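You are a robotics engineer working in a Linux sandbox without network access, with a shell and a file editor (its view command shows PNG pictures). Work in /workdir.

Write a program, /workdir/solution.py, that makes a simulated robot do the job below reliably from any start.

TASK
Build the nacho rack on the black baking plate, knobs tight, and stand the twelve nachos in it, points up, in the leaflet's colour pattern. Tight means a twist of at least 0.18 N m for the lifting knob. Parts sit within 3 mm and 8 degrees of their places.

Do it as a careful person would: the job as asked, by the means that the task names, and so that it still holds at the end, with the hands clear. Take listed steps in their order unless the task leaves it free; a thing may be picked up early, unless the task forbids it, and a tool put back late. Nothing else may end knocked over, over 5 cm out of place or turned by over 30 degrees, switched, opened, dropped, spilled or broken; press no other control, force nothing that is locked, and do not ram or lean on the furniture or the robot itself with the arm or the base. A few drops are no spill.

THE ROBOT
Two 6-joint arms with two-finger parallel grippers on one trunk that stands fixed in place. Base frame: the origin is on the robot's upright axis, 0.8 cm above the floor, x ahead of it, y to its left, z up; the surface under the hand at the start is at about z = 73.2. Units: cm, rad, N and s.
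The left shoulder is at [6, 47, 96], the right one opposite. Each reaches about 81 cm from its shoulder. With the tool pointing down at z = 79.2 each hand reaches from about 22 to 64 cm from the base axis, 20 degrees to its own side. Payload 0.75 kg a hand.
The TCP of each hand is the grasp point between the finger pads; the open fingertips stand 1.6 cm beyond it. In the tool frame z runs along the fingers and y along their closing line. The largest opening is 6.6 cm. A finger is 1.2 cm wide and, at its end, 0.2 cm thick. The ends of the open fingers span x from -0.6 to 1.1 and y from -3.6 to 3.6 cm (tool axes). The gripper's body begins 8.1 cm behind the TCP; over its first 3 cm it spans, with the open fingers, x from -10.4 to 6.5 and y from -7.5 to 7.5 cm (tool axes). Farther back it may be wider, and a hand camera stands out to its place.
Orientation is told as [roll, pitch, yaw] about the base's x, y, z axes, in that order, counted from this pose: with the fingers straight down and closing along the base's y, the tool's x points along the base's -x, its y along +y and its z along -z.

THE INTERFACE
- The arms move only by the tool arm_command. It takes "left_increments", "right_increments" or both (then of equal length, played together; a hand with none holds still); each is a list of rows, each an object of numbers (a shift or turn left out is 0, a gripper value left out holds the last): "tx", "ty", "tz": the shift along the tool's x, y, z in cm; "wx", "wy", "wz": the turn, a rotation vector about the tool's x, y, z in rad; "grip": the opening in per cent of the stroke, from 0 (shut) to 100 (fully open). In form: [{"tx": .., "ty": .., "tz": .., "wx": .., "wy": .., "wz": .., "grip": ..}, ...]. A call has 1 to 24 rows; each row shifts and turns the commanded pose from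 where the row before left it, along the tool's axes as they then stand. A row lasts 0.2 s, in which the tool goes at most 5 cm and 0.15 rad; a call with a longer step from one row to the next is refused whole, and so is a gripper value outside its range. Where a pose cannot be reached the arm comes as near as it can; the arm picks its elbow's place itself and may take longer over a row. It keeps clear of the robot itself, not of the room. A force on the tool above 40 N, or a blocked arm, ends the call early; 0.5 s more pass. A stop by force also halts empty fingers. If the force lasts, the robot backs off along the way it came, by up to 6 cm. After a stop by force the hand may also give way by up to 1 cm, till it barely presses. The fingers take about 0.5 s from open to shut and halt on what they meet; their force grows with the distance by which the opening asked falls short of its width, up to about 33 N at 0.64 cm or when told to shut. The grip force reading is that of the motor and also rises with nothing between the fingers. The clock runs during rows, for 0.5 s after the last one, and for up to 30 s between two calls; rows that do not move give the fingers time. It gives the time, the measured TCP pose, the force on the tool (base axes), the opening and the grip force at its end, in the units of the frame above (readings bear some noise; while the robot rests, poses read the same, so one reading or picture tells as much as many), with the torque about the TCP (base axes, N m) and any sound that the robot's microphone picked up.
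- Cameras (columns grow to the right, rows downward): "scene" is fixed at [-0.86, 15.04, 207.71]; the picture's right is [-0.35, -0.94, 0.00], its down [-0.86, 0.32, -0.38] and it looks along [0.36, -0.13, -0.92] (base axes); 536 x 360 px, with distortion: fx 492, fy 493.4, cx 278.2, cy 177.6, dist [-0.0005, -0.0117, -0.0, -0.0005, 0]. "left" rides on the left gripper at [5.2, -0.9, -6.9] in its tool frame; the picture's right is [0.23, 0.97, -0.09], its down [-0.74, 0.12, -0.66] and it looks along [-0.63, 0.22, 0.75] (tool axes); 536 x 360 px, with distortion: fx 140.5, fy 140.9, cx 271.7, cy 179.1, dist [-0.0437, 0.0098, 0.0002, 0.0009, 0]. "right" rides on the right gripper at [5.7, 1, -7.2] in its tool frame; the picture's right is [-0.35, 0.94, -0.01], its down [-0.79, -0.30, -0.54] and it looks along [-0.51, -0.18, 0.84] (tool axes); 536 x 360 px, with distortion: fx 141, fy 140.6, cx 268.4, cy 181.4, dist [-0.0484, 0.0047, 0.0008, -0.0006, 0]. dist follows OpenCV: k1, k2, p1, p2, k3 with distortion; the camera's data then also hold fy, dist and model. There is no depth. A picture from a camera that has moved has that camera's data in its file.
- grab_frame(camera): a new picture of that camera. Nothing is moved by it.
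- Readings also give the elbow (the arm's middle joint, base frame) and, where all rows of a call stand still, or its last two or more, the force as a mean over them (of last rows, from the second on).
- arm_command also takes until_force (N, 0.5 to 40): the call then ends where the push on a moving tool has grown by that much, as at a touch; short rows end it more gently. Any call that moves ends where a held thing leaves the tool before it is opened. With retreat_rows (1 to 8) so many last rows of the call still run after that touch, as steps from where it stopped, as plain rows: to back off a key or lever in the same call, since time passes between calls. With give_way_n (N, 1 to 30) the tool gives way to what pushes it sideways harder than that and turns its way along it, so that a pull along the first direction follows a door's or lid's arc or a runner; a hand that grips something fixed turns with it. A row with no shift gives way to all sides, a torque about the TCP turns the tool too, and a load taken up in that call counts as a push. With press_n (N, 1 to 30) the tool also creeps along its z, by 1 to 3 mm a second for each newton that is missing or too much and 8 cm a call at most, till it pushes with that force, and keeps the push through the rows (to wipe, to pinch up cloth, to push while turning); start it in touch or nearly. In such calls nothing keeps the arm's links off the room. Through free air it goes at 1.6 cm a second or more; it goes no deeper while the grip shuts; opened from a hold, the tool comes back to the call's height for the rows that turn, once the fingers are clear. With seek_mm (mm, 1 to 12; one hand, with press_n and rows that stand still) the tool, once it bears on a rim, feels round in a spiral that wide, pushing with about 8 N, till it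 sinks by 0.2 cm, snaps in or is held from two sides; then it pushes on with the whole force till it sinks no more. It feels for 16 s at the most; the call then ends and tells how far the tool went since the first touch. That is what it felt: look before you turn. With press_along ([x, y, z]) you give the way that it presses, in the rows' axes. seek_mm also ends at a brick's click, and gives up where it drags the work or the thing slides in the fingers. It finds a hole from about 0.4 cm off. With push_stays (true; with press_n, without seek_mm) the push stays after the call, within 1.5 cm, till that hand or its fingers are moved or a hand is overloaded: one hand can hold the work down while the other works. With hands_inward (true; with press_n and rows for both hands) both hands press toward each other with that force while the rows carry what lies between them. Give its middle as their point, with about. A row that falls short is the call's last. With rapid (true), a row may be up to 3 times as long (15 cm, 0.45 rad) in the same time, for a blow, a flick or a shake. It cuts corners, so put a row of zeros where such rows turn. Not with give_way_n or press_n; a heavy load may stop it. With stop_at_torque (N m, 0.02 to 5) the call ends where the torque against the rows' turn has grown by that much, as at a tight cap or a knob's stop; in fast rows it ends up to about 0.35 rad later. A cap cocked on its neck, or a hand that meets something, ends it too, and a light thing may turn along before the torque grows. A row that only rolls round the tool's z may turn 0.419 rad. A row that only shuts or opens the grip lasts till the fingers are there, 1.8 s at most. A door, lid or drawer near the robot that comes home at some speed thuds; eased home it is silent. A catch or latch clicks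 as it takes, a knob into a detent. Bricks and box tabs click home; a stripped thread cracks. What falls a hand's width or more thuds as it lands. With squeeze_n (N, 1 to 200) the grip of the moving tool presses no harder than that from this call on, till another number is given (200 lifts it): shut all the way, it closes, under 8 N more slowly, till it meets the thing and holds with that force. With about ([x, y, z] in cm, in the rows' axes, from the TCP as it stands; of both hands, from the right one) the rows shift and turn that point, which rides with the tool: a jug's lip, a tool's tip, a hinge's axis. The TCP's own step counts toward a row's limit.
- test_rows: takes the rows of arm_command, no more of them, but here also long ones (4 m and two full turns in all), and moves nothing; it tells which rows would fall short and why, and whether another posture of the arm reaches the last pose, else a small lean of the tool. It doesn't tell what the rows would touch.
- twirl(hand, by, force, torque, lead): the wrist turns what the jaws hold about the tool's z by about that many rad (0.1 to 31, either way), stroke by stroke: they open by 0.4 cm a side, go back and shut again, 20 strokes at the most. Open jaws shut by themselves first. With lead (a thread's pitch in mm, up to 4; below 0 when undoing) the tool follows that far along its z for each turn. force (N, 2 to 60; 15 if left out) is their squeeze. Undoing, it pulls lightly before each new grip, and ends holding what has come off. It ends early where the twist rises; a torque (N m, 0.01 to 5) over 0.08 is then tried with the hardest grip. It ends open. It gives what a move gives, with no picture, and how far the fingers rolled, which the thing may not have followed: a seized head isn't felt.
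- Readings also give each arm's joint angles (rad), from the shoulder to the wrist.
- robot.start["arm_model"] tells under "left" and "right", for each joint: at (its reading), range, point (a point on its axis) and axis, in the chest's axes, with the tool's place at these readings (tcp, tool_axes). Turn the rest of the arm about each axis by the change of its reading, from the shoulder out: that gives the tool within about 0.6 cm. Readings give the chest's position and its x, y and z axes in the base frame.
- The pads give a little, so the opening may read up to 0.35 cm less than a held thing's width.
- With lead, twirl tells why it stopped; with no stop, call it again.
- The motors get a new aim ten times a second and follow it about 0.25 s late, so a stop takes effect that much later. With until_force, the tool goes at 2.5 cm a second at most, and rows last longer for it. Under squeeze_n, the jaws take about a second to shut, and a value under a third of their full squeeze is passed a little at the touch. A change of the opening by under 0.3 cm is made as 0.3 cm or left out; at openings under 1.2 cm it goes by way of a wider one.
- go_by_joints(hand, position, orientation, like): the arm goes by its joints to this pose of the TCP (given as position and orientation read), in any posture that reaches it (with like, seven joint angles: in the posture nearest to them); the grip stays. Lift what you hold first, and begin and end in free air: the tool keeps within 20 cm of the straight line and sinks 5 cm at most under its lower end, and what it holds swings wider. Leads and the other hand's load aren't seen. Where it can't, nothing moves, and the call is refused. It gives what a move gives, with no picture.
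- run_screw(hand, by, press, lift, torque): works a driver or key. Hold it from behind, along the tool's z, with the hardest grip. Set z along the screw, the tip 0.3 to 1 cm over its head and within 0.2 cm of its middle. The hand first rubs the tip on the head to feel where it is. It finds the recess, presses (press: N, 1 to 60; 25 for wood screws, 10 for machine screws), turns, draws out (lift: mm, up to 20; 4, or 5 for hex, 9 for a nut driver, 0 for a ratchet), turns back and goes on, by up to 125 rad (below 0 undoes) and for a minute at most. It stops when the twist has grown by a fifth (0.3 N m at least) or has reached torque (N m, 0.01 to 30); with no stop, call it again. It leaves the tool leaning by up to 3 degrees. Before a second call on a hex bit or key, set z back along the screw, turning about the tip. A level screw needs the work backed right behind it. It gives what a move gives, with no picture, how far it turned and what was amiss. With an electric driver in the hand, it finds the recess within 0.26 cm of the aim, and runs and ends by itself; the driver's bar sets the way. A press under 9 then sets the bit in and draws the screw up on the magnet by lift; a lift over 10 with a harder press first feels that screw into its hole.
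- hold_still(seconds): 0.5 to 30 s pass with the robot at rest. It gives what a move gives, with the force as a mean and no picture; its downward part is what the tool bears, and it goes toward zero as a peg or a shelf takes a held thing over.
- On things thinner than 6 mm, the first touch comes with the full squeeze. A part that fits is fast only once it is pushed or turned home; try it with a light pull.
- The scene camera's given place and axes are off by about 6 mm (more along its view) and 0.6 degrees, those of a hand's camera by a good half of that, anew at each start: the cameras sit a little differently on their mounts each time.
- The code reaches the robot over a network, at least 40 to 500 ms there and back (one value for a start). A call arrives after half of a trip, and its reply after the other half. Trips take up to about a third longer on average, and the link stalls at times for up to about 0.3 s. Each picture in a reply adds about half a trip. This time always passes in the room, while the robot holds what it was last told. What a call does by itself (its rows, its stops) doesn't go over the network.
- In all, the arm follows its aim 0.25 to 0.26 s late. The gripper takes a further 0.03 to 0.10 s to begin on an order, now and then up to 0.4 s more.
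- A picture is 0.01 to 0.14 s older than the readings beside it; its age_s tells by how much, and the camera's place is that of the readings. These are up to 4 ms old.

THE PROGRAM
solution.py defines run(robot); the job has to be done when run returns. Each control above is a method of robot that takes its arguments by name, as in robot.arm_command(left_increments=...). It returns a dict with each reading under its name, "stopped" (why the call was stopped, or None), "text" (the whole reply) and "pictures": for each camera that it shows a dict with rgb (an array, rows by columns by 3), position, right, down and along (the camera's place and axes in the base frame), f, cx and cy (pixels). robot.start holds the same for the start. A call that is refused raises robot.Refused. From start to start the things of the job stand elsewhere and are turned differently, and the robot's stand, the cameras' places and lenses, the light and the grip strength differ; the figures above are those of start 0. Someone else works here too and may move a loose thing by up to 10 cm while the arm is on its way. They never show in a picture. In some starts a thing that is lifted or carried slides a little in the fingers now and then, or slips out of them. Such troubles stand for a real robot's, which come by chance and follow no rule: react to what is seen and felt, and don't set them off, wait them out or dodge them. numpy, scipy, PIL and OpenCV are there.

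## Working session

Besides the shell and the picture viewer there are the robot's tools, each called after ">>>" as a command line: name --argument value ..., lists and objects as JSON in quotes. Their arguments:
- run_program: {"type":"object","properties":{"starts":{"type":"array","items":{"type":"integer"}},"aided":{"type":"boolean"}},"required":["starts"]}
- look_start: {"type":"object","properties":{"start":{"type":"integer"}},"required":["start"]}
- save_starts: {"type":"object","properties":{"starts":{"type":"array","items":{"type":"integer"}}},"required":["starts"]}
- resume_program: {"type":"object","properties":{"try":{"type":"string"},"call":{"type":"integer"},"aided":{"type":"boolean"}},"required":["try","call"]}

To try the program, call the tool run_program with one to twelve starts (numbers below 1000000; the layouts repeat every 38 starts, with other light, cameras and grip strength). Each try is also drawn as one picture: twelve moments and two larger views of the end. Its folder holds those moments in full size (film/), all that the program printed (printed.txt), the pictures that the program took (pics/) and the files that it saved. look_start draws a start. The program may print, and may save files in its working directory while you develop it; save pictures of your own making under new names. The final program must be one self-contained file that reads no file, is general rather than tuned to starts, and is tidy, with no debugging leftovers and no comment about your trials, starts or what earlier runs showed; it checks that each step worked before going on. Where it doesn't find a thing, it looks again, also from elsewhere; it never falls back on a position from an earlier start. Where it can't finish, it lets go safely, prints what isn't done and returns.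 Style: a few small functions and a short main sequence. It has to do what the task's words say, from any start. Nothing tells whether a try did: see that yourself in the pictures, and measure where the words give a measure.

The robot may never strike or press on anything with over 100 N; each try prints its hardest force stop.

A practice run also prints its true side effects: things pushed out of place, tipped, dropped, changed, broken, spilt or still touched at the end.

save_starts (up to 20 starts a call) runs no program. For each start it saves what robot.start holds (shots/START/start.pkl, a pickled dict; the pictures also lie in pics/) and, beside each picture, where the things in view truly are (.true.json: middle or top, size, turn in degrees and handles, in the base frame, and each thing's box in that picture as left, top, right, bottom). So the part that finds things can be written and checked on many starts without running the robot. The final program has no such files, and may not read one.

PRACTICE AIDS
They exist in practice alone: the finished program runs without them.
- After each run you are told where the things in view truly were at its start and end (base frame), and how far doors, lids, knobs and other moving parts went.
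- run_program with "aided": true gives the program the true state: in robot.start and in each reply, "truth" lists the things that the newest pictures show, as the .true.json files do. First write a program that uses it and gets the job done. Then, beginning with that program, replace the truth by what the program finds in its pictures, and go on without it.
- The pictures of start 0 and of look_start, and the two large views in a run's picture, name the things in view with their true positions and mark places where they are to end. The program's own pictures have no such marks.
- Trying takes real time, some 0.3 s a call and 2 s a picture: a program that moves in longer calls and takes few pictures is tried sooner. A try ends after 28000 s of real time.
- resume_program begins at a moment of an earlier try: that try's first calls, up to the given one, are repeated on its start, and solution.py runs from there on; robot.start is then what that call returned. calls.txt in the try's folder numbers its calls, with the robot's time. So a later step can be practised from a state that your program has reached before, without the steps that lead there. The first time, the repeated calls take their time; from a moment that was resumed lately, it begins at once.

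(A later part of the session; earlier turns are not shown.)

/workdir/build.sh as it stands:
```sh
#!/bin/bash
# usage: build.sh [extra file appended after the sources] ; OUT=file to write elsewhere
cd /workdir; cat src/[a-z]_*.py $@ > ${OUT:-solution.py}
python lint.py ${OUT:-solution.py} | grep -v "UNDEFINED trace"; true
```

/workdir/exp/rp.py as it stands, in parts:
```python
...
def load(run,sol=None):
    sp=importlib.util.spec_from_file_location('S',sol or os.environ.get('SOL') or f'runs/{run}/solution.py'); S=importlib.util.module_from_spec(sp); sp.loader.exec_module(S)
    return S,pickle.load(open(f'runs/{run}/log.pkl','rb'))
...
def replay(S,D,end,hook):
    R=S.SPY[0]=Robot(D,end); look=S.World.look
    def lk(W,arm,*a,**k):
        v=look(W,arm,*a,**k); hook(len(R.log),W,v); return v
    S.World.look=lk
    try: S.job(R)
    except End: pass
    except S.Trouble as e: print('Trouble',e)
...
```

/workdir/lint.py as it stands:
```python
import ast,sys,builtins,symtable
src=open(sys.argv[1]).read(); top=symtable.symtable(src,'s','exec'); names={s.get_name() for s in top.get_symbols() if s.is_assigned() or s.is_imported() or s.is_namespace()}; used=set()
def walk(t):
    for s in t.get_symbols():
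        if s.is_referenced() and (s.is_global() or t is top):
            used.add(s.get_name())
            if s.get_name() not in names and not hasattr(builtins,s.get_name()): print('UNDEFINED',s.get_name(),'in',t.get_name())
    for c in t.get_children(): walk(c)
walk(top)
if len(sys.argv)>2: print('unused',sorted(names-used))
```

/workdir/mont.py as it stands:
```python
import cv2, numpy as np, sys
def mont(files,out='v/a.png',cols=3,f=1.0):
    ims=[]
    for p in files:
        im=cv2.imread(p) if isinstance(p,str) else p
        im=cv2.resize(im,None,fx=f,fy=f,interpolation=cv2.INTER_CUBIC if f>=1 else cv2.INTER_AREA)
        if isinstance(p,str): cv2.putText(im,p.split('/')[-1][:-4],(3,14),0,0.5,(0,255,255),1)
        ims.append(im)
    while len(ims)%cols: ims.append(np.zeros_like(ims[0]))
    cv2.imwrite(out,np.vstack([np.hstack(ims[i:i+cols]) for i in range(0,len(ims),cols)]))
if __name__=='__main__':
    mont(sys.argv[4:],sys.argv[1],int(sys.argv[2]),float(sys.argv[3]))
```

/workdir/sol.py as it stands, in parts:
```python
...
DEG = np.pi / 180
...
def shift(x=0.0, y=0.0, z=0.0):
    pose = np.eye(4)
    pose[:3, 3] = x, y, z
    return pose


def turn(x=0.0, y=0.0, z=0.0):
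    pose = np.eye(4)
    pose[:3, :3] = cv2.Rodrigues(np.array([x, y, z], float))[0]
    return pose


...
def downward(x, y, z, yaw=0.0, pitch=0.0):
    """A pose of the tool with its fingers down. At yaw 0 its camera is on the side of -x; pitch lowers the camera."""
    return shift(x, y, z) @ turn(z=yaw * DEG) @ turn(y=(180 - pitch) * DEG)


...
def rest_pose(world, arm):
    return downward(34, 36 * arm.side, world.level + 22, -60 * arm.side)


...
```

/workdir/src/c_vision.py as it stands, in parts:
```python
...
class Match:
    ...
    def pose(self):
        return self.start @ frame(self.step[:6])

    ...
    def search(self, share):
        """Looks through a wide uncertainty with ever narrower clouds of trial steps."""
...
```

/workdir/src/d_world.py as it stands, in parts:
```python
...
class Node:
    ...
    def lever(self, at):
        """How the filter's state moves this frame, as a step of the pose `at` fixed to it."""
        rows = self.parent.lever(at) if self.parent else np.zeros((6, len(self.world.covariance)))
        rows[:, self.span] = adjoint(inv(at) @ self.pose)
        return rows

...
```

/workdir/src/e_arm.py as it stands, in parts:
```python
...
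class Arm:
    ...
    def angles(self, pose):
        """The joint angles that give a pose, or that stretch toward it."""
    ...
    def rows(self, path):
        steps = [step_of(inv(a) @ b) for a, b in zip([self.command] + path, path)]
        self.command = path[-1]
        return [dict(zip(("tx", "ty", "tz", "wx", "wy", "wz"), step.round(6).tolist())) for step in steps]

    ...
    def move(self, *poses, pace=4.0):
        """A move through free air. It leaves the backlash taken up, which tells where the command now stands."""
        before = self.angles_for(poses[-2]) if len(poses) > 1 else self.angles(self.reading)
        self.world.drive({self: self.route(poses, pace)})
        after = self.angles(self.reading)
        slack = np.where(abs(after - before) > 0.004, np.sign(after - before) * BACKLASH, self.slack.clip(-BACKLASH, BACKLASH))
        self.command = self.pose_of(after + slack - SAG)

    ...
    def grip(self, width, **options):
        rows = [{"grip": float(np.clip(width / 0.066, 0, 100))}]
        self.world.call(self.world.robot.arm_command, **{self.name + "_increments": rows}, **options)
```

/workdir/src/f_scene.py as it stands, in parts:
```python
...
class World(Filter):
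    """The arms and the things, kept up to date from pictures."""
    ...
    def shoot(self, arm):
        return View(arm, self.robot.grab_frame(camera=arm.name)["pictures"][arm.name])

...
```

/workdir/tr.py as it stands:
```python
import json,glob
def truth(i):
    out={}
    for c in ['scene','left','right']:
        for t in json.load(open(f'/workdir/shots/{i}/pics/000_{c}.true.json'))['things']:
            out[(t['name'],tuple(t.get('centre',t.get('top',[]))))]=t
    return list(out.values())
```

View /workdir/v/a.png

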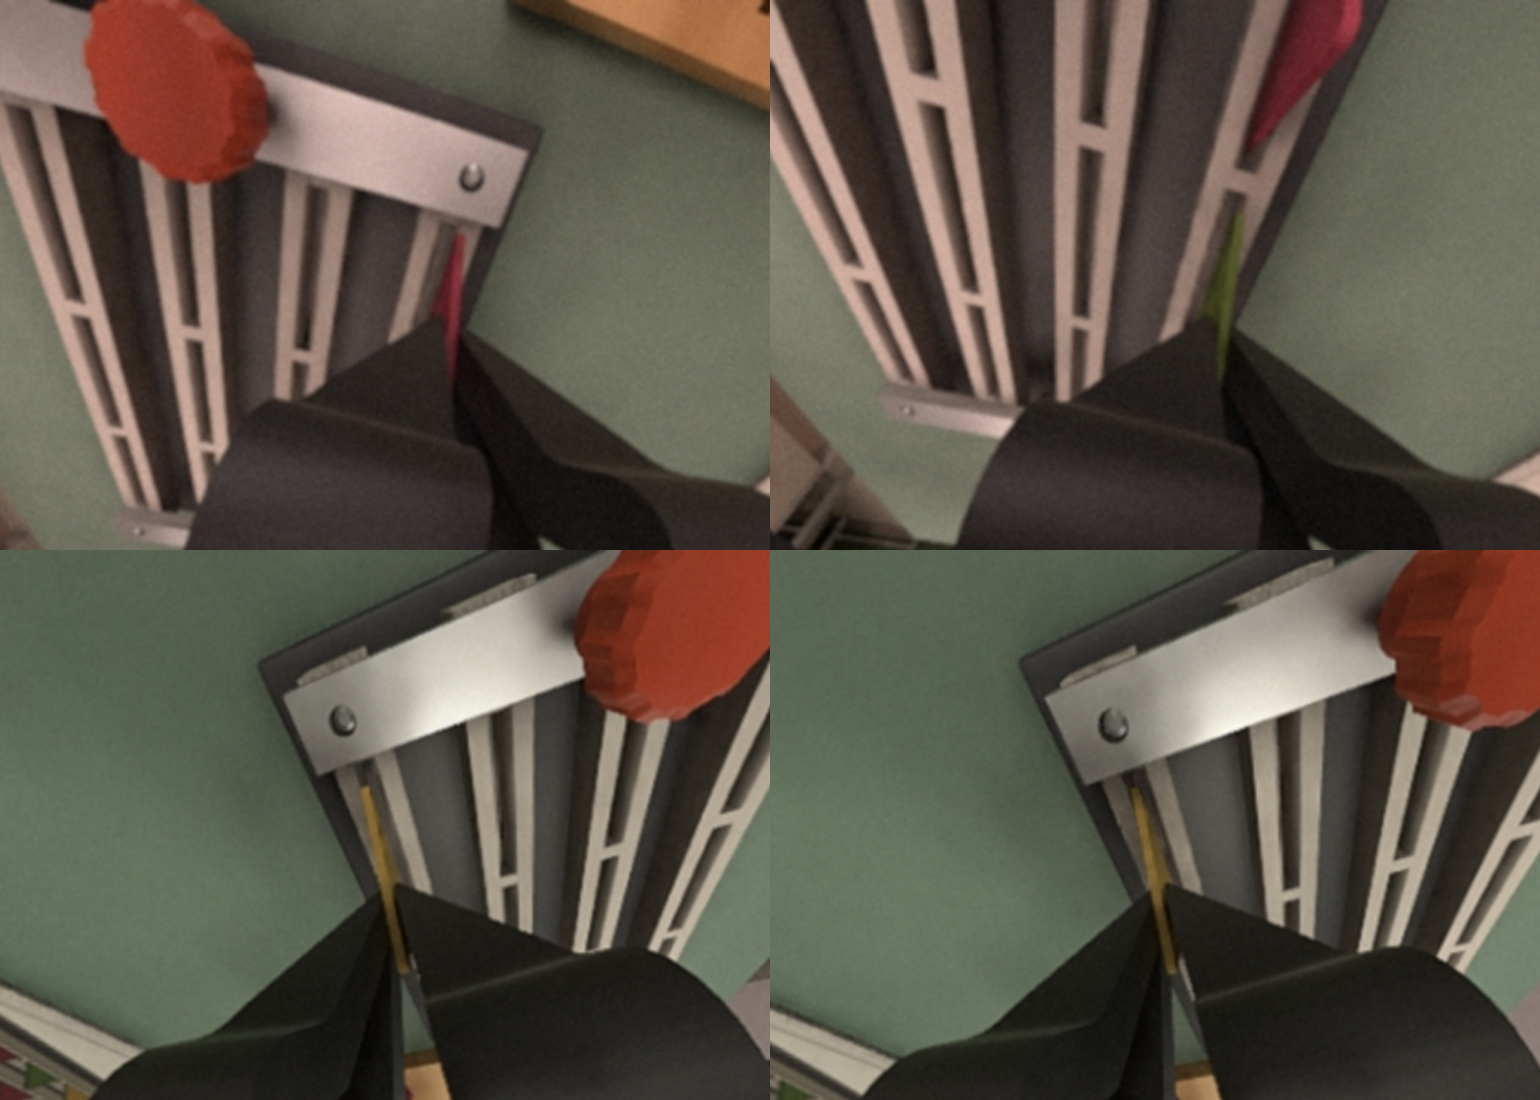

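```bash
cd /workdir && python - <<'E'
from tr import truth
import numpy as np
for i in range(38):
    out=[]
    for t in truth(i):
        if t['name'] in('slotted rail','clamp bar'):
            c=np.array(t['centre']); yaw=np.radians(t['yaw']+90*(t['name']=='clamp bar')); L=9 if 'rail' in t['name'] else 5.5
            ends=[c[:2]+s*L*np.array([np.cos(yaw),np.sin(yaw)]) for s in(-1,-.5,0,.5,1)]
            far=min(np.linalg.norm(e-(6,47*s)) for e in ends for s in(1,-1)); mx=max(e[0] for e in ends)
            if c[0]<26.5 or far>55: out.append('%s(%.1f,%.1f,%d) maxx %.1f far %.1f'%(t['name'][-4:],*c[:2],(np.degrees(yaw))%180,mx,far))
    if out: print(i,'; '.join(out))
E
cat runs/014_start21/printed.txt | head -70; sed -n '/^def job/,$p' runs/014_start21/solution.py
```

```text
0 rail(64.8,18.0,96) maxx 65.7 far 61.2
2  bar(70.1,32.6,4) maxx 75.6 far 60.4
5 rail(23.9,11.3,79) maxx 25.6 far 33.3; rail(21.9,-11.5,89) maxx 22.1 far 30.8;  bar(25.1,-34.2,119) maxx 27.8 far 22.9
6 rail(25.9,17.1,93) maxx 26.4 far 28.5
7 rail(25.8,18.3,91) maxx 26.0 far 27.8
8  bar(71.6,-27.7,162) maxx 76.8 far 63.9
10 rail(63.5,1.9,91) maxx 63.7 far 67.8
11 rail(26.0,19.6,71) maxx 28.9 far 29.7; rail(22.2,-4.1,83) maxx 23.1 far 37.2
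17 rail(20.8,2.5,83) maxx 21.7 far 38.9; rail(21.2,-23.1,82) maxx 22.5 far 20.5; rail(24.9,-21.3,81) maxx 26.3 far 24.3;  bar(25.3,-40.6,28) maxx 30.2 far 14.9
21 rail(18.8,10.5,93) maxx 19.3 far 30.1; rail(20.3,-15.6,94) maxx 20.9 far 26.9; rail(24.1,8.3,90) maxx 24.1 far 34.8; rail(25.7,-18.1,90) maxx 25.7 far 28.0;  bar(24.7,33.5,168) maxx 30.1 far 18.2
23 rail(23.1,11.4,105) maxx 25.4 far 30.7; rail(24.8,-13.0,100) maxx 26.4 far 32.3
24 rail(24.1,24.0,89) maxx 24.3 far 23.0; rail(20.7,-0.7,92) maxx 21.0 far 40.2
27 rail(23.1,-15.6,86) maxx 23.7 far 27.8
28 rail(24.5,19.2,107) maxx 27.1 far 24.9;  bar(26.1,43.8,3) maxx 31.6 far 15.0
31 rail(25.1,12.7,103) maxx 27.1 far 30.7;  bar(23.5,30.7,130) maxx 27.0 far 18.5
32 rail(25.9,11.5,74) maxx 28.4 far 35.0; rail(20.4,-20.3,76) maxx 22.6 far 21.7; rail(60.2,-2.7,81) maxx 61.6 far 63.6;  bar(24.8,-37.9,62) maxx 27.4 far 16.8
33 rail(26.2,6.1,76) maxx 28.4 far 39.2; rail(23.8,-17.4,72) maxx 26.6 far 25.9
35  bar(72.6,-30.5,24) maxx 77.6 far 63.2
36 rail(69.4,-28.1,35) maxx 76.8 far 57.7
37 rail(26.3,-13.7,83) maxx 27.2 far 31.1
{'stopped': None, 'text': "left hand would fall short: row 13, 14, 15, 16, 17, 18, 19, 20, 21, 22, 23, 24 (row 13: the arm would meet the robot's body; short by 1.3 cm and 0.0 rad; no clear posture reaches the last pose from here)", 'left hand would fall short': "row 13, 14, 15, 16, 17, 18, 19, 20, 21, 22, 23, 24 (row 13: the arm would meet the robot's body; short by 1.3 cm and 0.0 rad; no clear posture reaches the last pose from here)", 'pictures': {}}
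calls 32 t 6 cpu 0
def job(robot):
    W=World(robot); a=W.arms[0]; W.arms[1].move(rest_pose(W,W.arms[1])); a.move(downward(32,15,92,-90)); first=True
    for y in (0,15,25,32,40):
        out=[]
        for z,yaw,pitch,lean in ((76,-90,0,0),(76,-90,0,20),(76,0,0,0),(82,-90,0,0),(91,-20,45,0),(94,0,0,0)):
            P=lambda x: shift(x,y,z)@turn(y=lean*DEG)@downward(0,0,0,yaw,pitch)
            xs=np.arange(36,12.5,-1.0); c=a.command; rows=a.rows([P(x) for x in xs]); a.command=c
            r=robot.test_rows(left_increments=rows)
            if first: print({k:v for k,v in r.items() if k!='truth'}); first=False
            trace(y,z,yaw,pitch,lean,r['text'][:260].replace('\n',' | '))
```

```bash
cd /workdir && cat > exp/x_test.py <<'E'
import re
def job(robot):
    W=World(robot); a=W.arms[0]; W.arms[1].move(rest_pose(W,W.arms[1])); a.move(downward(32,15,92,-90))
    def minx(P):
        xs=np.arange(26.5,14.9,-.5); c=a.command; rows=a.rows([P(x) for x in xs]); a.command=c
        t=robot.test_rows(left_increments=rows)['text']; m=re.search(r'row (\d+)',t); s=re.search(r'short by ([\d.]+)',t)
        return '%.1f%s'%(xs[int(m[1])-1]+float(s[1]),'' if 'body' in t else '?') if m else '<15'
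    for w in (3.0,0.3):
        a.grip(w)
        for z in (74.5,76):
            for pitch in ((0,20,-20) if w==3 and z==76 else (0,)):
                print('w',w,'z',z,'pitch',pitch,'lean',[(l,minx(lambda x: shift(x,10,z)@turn(y=l*DEG)@downward(0,0,0,-90,pitch))) for l in (0,10,20,25,30,40)])
    a.grip(4)
    print('yaw0',[(p,minx(lambda x: downward(x,10,76.5,0,p))) for p in (0,-20,-30,-45)])
    a.move(downward(34,15,92,-170)); print('yaw180',[(p,minx(lambda x: downward(x,10,76.5,-180,p))) for p in (0,20,30,45)])
    a.move(downward(34,15,92,-90))
    print('z',[(z,minx(lambda x: downward(x,10,z,-90,0))) for z in (77,78,79,80,82,85,88)])
    print('y',[(y,minx(lambda x: downward(x,y,76,-90,0))) for y in (-10,0,20,26,30,34)])
    a.move(downward(40,10,86,-180,45)); W.shoot(a)
E
./build.sh exp/x_main.py exp/x_test.py
```

```text
(no output)
```

>>> run_program --starts '[21]' --aided true

```text
start 21: the program ran to its end; ended at 27 s after 66 calls; force stops 0; side effects: none; picture: runs/015_start21/film.png
truly, at the start (base frame, cm): baking plate middle [36.3, -2.8, 75.7], turned -91.0 degrees; slotted rail middle [18.8, 10.5, 74.4], turned -87.0 degrees; slotted rail middle [20.3, -15.6, 74.4], turned -86.0 degrees; slotted rail middle [24.1, 8.3, 74.4], turned -90.0 degrees; slotted rail middle [25.7, -18.1, 74.4], turned -90.0 degrees; clamp bar middle [24.7, 33.5, 74.0], turned -102.0 degrees; clamp bar middle [31.7, -23.6, 74.0], turned -157.0 degrees; spinach nacho middle [45.1, 16.1, 76.2], turned 101.0 degrees; spinach nacho middle [36.1, 21.5, 76.2], turned -79.0 degrees; spinach nacho middle [41.3, 15.3, 76.2], turned 101.0 degrees; spinach nacho middle [38.9, -28.3, 76.2], turned 103.0 degrees; beetroot nacho middle [39.9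, 22.2, 76.2], turned 101.0 degrees; beetroot nacho middle [42.7, -27.5, 76.2], turned 103.0 degrees; beetroot nacho middle [45.0, -19.8, 76.2], turned -78.0 degrees; beetroot nacho middle [46.5, -26.6, 76.2], turned 102.0 degrees; corn nacho middle [37.4, -21.4, 76.2], turned -78.0 degrees
truly, at the end (base frame, cm): baking plate middle [36.3, -2.8, 75.7], turned -91.0 degrees; slotted rail middle [18.8, 10.5, 74.4], turned -87.0 degrees; slotted rail middle [20.3, -15.6, 74.4], turned -86.0 degrees; slotted rail middle [24.1, 8.3, 74.4], turned -90.0 degrees; slotted rail middle [25.7, -18.1, 74.4], turned -90.0 degrees; clamp bar middle [24.7, 33.5, 74.0], turned -102.0 degrees; clamp bar middle [31.7, -23.6, 74.0], turned -157.0 degrees; spinach nacho middle [45.1, 16.1, 76.2], turned 101.0 degrees; spinach nacho middle [36.1, 21.5, 76.2], turned -79.0 degrees; spinach nacho middle [41.3, 15.3, 76.2], turned 101.0 degrees; spinach nacho middle [38.9, -28.3, 76.2], turned 103.0 degrees; beetroot nacho middle [39.9, 22.2, 76.2], turned 101.0 degrees; beetroot nacho middle [42.7, -27.5, 76.2], turned 103.0 degrees; beetroot nacho middle [45.0, -19.8, 76.2], turned -78.0 degrees; beetroot nacho middle [46.5, -26.6, 76.2], turned 102.0 degrees; corn nacho middle [37.4, -21.4, 76.2], turned -78.0 degrees
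w 3.0 z 74.5 pitch 0 lean [(0, '25.2'), (10, '23.8'), (20, '22.2'), (25, '21.0'), (30, '19.7'), (40, '19.0')]
w 3.0 z 76 pitch 0 lean [(0, '25.2'), (10, '22.8'), (20, '20.3'), (25, '19.9'), (30, '19.8'), (40, '19.4')]
w 3.0 z 76 pitch 20 lean [(0, '25.3'), (10, '23.9'), (20, '21.4'), (25, '20.2'), (30, '19.9'), (40, '19.6')]
w 3.0 z 76 pitch -20 lean [(0, '25.2'), (10, '23.9'), (20, '21.8'), (25, '20.4'), (30, '19.9'), (40, '19.5')]
w 0.3 z 74.5 pitch 0 lean [(0, '25.2'), (10, '23.8'), (20, '22.2'), (25, '21.0'), (30, '19.7'), (40, '17.7')]
w 0.3 z 76 pitch 0 lean [(0, '25.2'), (10, '22.8'), (20, '18.9'), (25, '18.5'), (30, '18.3'), (40, '18.1')]
yaw0 [(0, '23.7'), (-20, '18.8'), (-30, '18.5'), (-45, '18.2')]
yaw180 [(0, '20.3'), (20, '18.3'), (30, '18.1'), (45, '18.1')]
z [(77, '22.2'), (78, '22.1'), (79, '22.0'), (80, '21.7'), (82, '20.8'), (85, '<15'), (88, '<15')]
y [(-10, '27.7?'), (0, '22.2'), (20, '24.8'), (26, '24.9'), (30, '24.9'), (34, '24.9')]
calls 66 t 27 cpu 0
```

```bash
cd /workdir && ls runs/015_start21/film runs/015_start21/pics; python mont.py v/a.png 2 1.4 shots/21/pics/*scene.png $(ls runs/015_start21/pics/*left.png | tail -1)
```

```text
runs/015_start21/film:
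00_0s.png
01_0s.png
02_6s.png
03_6s.png
04_11s.png
05_11s.png
06_18s.png
07_18s.png
08_23s.png
09_23s.png
10_27s.png
11_27s.png

runs/015_start21/pics:
000_left.json
000_left.png
000_right.json
000_right.png
000_scene.json
000_scene.png
070_left.json
070_left.png
```

View /workdir/v/a.png

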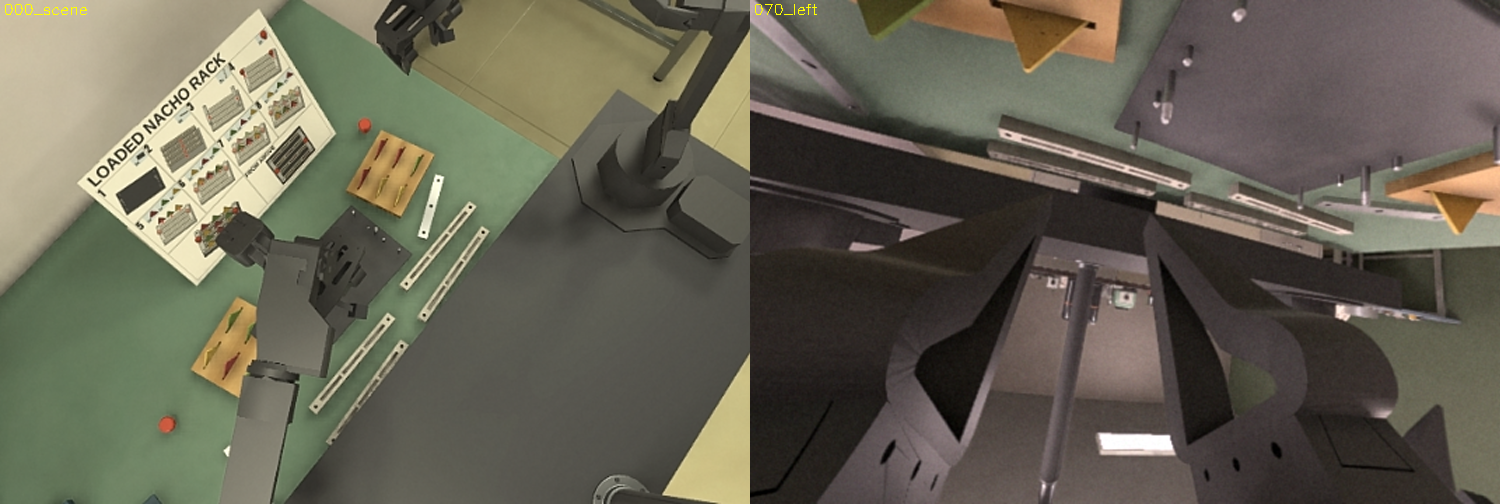

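```bash
cd /workdir
python - <<'E'
import sys; sys.path[:0]=['exp']
from rp import *
np.set_printoptions(precision=3,suppress=True,linewidth=200)
S,D=load('013_start1')
for i in list(range(79,89))+list(range(171,177)):
    n,kw,r=D['log'][i]
    if n=='arm_command':
        rows=kw['right_increments']; tot=np.sum([[x.get(k,0) for k in('tx','ty','tz')] for x in rows],0)
        print(i+1,r['time_s'],len(rows),tot,r['right_position'],r['right_joint angles'],r['right_ft_force'],[ [round(x.get(k,0),1) for k in('tx','ty','tz')] for x in rows[-4:]] if len(rows)>6 else '')
    else: print(i+1,n,list(r.keys())[:6],r['pictures']['right']['position'])
print(D['log'][82][2]['text'][:1500])
E
```

```text
80 667.6 1 [0 0 0] [59.71, -39.07, 77.67] [0.134, 0.899, 0.0, 1.098, 0.037, 1.157, 0.244] [-3.0, -1.4, 2.1] 
81 grab_frame ['stopped', 'text', 'taken', 'truth', 'pictures'] [ 54.91 -37.76  84.57]
82 670.5 7 [-0.68  0.24 -5.73] [59.68, -39.04, 81.27] [0.134, 0.845, 0.0, 1.075, 0.037, 1.237, 0.244] [0.7, 0.5, -3.8] [[0.0, 0.0, -0.8], [0.0, 0.0, -0.8], [0.0, 0.0, -0.8], [0.0, 0.0, 0.0]]
83 674.0 13 [ 9.68 33.4  -1.86] [43.0, -7.75, 85.75] [0.813, 0.74, 0.0, 1.114, 0.007, 1.264, 0.164] [-5.3, -4.8, -0.2] [[0.4, 3.9, 0.1], [0.1, 3.9, 0.1], [-0.3, 3.9, 0.1], [0.0, 0.0, 0.0]]
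84 grab_frame ['stopped', 'text', 'taken', 'truth', 'pictures'] [ 38.42 -10.3   92.42]
85 676.1 3 [0.51 0.17 3.11] [42.61, -8.03, 82.65] [0.81, 0.799, 0.0, 1.114, 0.017, 1.251, 0.159] [-3.9, -4.3, 0.8] 
86 677.2 1 [0.1  0.03 1.25] [42.66, -7.95, 82.22] [0.81, 0.806, 0.0, 1.114, 0.017, 1.243, 0.159] [-2.6, -3.6, 10.5] 
87 grab_frame ['stopped', 'text', 'taken', 'truth', 'pictures'] [ 38.27 -10.25  89.13]
88 679.0 1 [-0.03  0.03  0.67] [42.71, -7.8, 81.51] [0.812, 0.82, 0.0, 1.114, 0.017, 1.225, 0.159] [-5.1, -5.3, 9.1] 
89 680.1 1 [ 0.   -0.01  0.87] [42.73, -7.78, 81.5] [0.812, 0.82, 0.0, 1.114, 0.017, 1.225, 0.162] [-5.3, -6.4, 18.2] 
172 grab_frame ['stopped', 'text', 'taken', 'truth', 'pictures'] [ 55.92 -25.95  84.69]
173 798.8 7 [-1.2  -0.42 -5.49] [56.26, -19.67, 82.69] [0.429, 0.892, 0.0, 0.948, 0.206, 1.253, -1.267] [2.5, 1.9, -3.6] [[-0.2, 0.0, -0.8], [-0.2, 0.0, -0.8], [-0.2, 0.0, -0.8], [0.0, 0.0, 0.0]]
174 801.8 11 [-16.55   7.36   4.98] [47.6, -3.08, 83.06] [0.766, 1.03, 0.0, 0.661, 0.143, 1.358, -0.96] [-6.1, -5.8, 0.6] [[-3.4, 1.3, 0.6], [0.2, 0.1, 0.3], [0.1, -0.0, 0.7], [0.0, 0.0, 0.0]]
175 grab_frame ['stopped', 'text', 'taken', 'truth', 'pictures'] [47.54 -9.27 88.9 ]
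176 803.6 1 [ 0.07 -0.33  0.57] [47.97, -3.15, 82.36] [0.757, 1.042, 0.0, 0.661, 0.157, 1.34, -0.955] [-7.1, -5.4, 0.8] 
177 804.7 1 [-0.19  0.11  0.41] [47.93, -2.95, 81.96] [0.757, 1.051, 0.0, 0.658, 0.166, 1.332, -0.942] [-5.7, -6.1, 0.9] 
time_s: 674.0
left_position: [33.97, 36.31, 97.04]
left_orientation: [0.037, 0.016, -1.105]
left_ft_force: [4.0, -1.3, 1.0]
left_moment: [0.07, 0.08, 0.0]
left_width: 4.43
left_gripper_force: 0.1
left_joint angles: [0.391, -0.155, 0.0, 2.051, -0.042, 1.236, -0.702]
left_elbow: [7.19, 46.5, 126.61]
right_position: [43.0, -7.75, 85.75]
right_orientation: [0.011, -0.023, 0.646]
right_ft_force: [-5.3, -4.8, -0.2]
right_moment: [0.11, -0.1, -0.01]
right_width: 2.48
right_gripper_force: 32.7
right_joint angles: [0.813, 0.74, 0.0, 1.114, 0.007, 1.264, 0.164]
right_elbow: [22.9, -29.09, 114.1]
right joints allow a turn about the tool's z of: [2.793, -3.142]
chest position: [0.0, 0.0, 96.01]
chest axes: [[1.0, 0.0, 0.0], [0.0, 1.0, 0.0], [0.0, 0.0, 1.0]]
```

```bash
cd /workdir && cat > exp/tau.py <<'E'
from rp import *
np.set_printoptions(precision=2,suppress=True,linewidth=200)
S,D=load('013_start1'); rec=[]
call=S.World.call
def c(W,control,**kw):
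    r=call(W,control,**kw)
    for a in W.arms:
        if a.name+'_increments' in kw:
            rows=a.tool.lever(S.shift(*a.tool.pose[:3,3])); J=np.stack([rows[:,l.span][:,ax] for l,ax in zip(a.links[1:],S.JOINT_AXES)],1)
            rec.append((len(S.SPY[0].log),-J.T@np.r_[a.force/100,a.moment],a.slack*1000,a.angles(a.reading)*1000,a.force[2]))
    return r
S.World.call=c; replay(S,D,186,lambda *a:None)
for p,r in zip(rec,rec[1:]):
    if 105<r[0]<135 or 172<r[0]: print(r[0],r[1],r[2].round().astype(int),(r[3]-p[3]).round().astype(int),r[4])
T=np.array([r[1] for r in rec if r[0]>105 or r[0]<28]); K=np.array([r[2] for r in rec if r[0]>105 or r[0]<28])
for j in range(6): p=np.polyfit(T[:,j],K[:,j],1); print(j,p,np.std(np.polyval(p,T[:,j])-K[:,j]),K[:,j].std())
E
python exp/tau.py
```

```text
106 [0.05 0.07 1.73 0.09 0.93 0.05] [ 1  3  3 -9 -4  9] [-452 -942  954   28  -76 1240] 1.0
107 [0.02 0.25 0.51 0.04 0.05 0.  ] [  2 -13   6  -6  -2  -2] [-750   -2   12   -7    4 1387] 1.3
108 [ 0.01  0.5   0.46 -0.05  0.06 -0.02] [  2 -10  16  -4 -13  -2] [-203  793 -595    0 -160  190] 1.0
110 [ 0.22  0.11 -0.56 -0.03 -0.55 -0.07] [-3 13  3 -1 -3 -5] [  6  39   2  -2 -35   1] 1.2
111 [ 0.15  1.05  0.35 -0.01 -0.24 -0.02] [-5 13  4  1 -6 -4] [  1   8  -1  -2 -11  -3] 2.6
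113 [-0.48  0.69  0.38 -0.16 -0.08  0.02] [-7 15  4  1 -1 -3] [  0   6   0   1 -15   0] 1.6
114 [ 0.27  1.33  0.75  0.12 -0.07 -0.  ] [-6 14  4  0  1  1] [-3  6  2  2 -6 -3] 2.9
115 [ 0.25  1.13  0.69  0.18 -0.02  0.06] [-6 16  1  1  5  2] [ 0  0  5  0 -5  0] 2.4
116 [ 0.26  0.82  0.1   0.18 -0.23  0.05] [-6 15  2 -1  3 -1] [ 0  1 -1  2  1  3] 2.1
118 [-0.01 -1.24 -0.42 -0.03  0.27  0.01] [ -3 -11 -11   1   8  -9] [  1 -74 -15  -2  85   8] -3.0
119 [-0.06  0.11 -0.65  0.04 -0.75  0.03] [ -3   4  15  -1 -11   7] [-190  276 -511   15  239 -210] 1.2
121 [-0.22 -0.05 -0.77 -0.02 -0.8   0.02] [-6 14  5 -2 -4  6] [ 0  7  2  7 -6  0] 1.0
122 [-0.49 -0.84 -1.98 -0.18 -1.42 -0.02] [-7  8 13 -2 -9 -2] [-3 13 -8  0 -2 11] 0.3
124 [-0.16  1.56  0.84 -0.04 -0.05  0.04] [-7 11 17  5 -9 -3] [-4  4 -3  0 -6 -1] 2.9
125 [-0.67  0.42  0.   -0.21 -0.24 -0.01] [ -7  10  17   5 -10   0] [-1  6  1  3 -1 -4] 1.1
126 [ 0.2   0.79  0.16  0.12 -0.32 -0.02] [ -7  10  18   2 -10  -2] [-1  1  0  5 -1  1] 1.9
127 [-0.23  1.3   0.8  -0.02  0.05  0.03] [-6 12 18  1 -8 -5] [-1  4  0  1 -8  2] 2.3
128 [ 0.09  0.06 -0.78  0.01 -0.77  0.  ] [-5 10 16 -2 -7 -4] [-1  8  3  2 -4 -4] 1.2
129 [-0.38  0.95 -0.91 -0.11 -1.42  0.02] [ -4  12  17  -2 -13  -4] [-1  8 -1  0 -4 -1] 3.8
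130 [-0.16  2.7  -0.26 -0.07 -1.67 -0.06] [ -5  18  17  -1 -18  -7] [ 1  0  0 -1 -2  2] 7.3
131 [-0.13  4.88  0.19  0.01 -2.3  -0.05] [ -5  23  16  -2 -21 -11] [ 1  0  1  1 -3  2] 12.1
133 [ 0.2   1.33 -0.41  0.   -1.12 -0.  ] [ -5  11  18  -2 -15  -2] [ 0 13 -2  0 -6 -9] 4.1
134 [ 0.34 -1.42 -0.17  0.13  0.66  0.  ] [ -2 -18  -1  -1   3   1] [  0 -50 -36  -2  86   5] -3.4
173 [-0.26 -1.48 -0.06 -0.09  0.73 -0.01] [  1 -21  -6  -3   5  -4] [ -1 -51 -27  -8  81  24] -3.6
174 [-0.25 -0.92 -1.97 -0.03 -1.84 -0.01] [-4 19 -2 11 -9 -2] [ 337  139 -289  -66  107  308] 0.6
176 [-0.85 -0.91 -2.03 -0.11 -1.92  0.02] [ 5 14  2 -6 -2 10] [-10  11   3  15 -20   6] 0.8
177 [ 0.02 -0.71 -1.79  0.14 -1.71  0.04] [ 6 10  8 -3 -4  5] [ 0 10 -6  9 -5 13] 0.9
179 [-0.24  0.25 -0.52  0.   -0.82  0.01] [ 6 15  5 -4  0  6] [  0   3   3   2 -10  -1] 1.5
180 [ 0.08 -1.54 -2.49  0.23 -1.98 -0.02] [ 6 11  7 -5  3  5] [ 0  9 -1  0 -4  1] -0.1
181 [-0.01 -1.4  -2.31  0.16 -1.82  0.03] [ 6 11  6 -6  2  5] [0 1 1 1 3 0] -0.1
182 [-0.3  -0.37 -2.12  0.   -2.22  0.01] [ 6 10 12 -7 -5  4] [ 0  7 -5  0 -1  0] 2.2
183 [-0.34  1.28 -0.   -0.1  -0.83  0.07] [ 6 15 13 -8 -7  7] [ 0  1 -1  1 -2 -4] 3.3
184 [-0.49  3.41  0.4  -0.36 -1.57  0.1 ] [  7  16  20  -8 -13   8] [-1  5 -8  0  2  0] 7.8
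186 [ 0.1   1.37  1.2  -0.02  0.54  0.01] [ 3  4 22 -5 -6  0] [ -6 -29  -2  13  22   9] 1.8
0 [ 0.1  -0.36] 4.2200977046845995 4.220169897337341
1 [4.12 6.73] 8.580080766663393 10.280706818261184
2 [0.14 6.07] 7.57879725845317 7.580015357022621
3 [-4.47 -1.19] 5.163686537947583 5.183125582310115
4 [ 4.33 -1.97] 5.564286730798798 6.635981480590497
5 [86.98  0.21] 5.525570166826618 6.324392157667226
```

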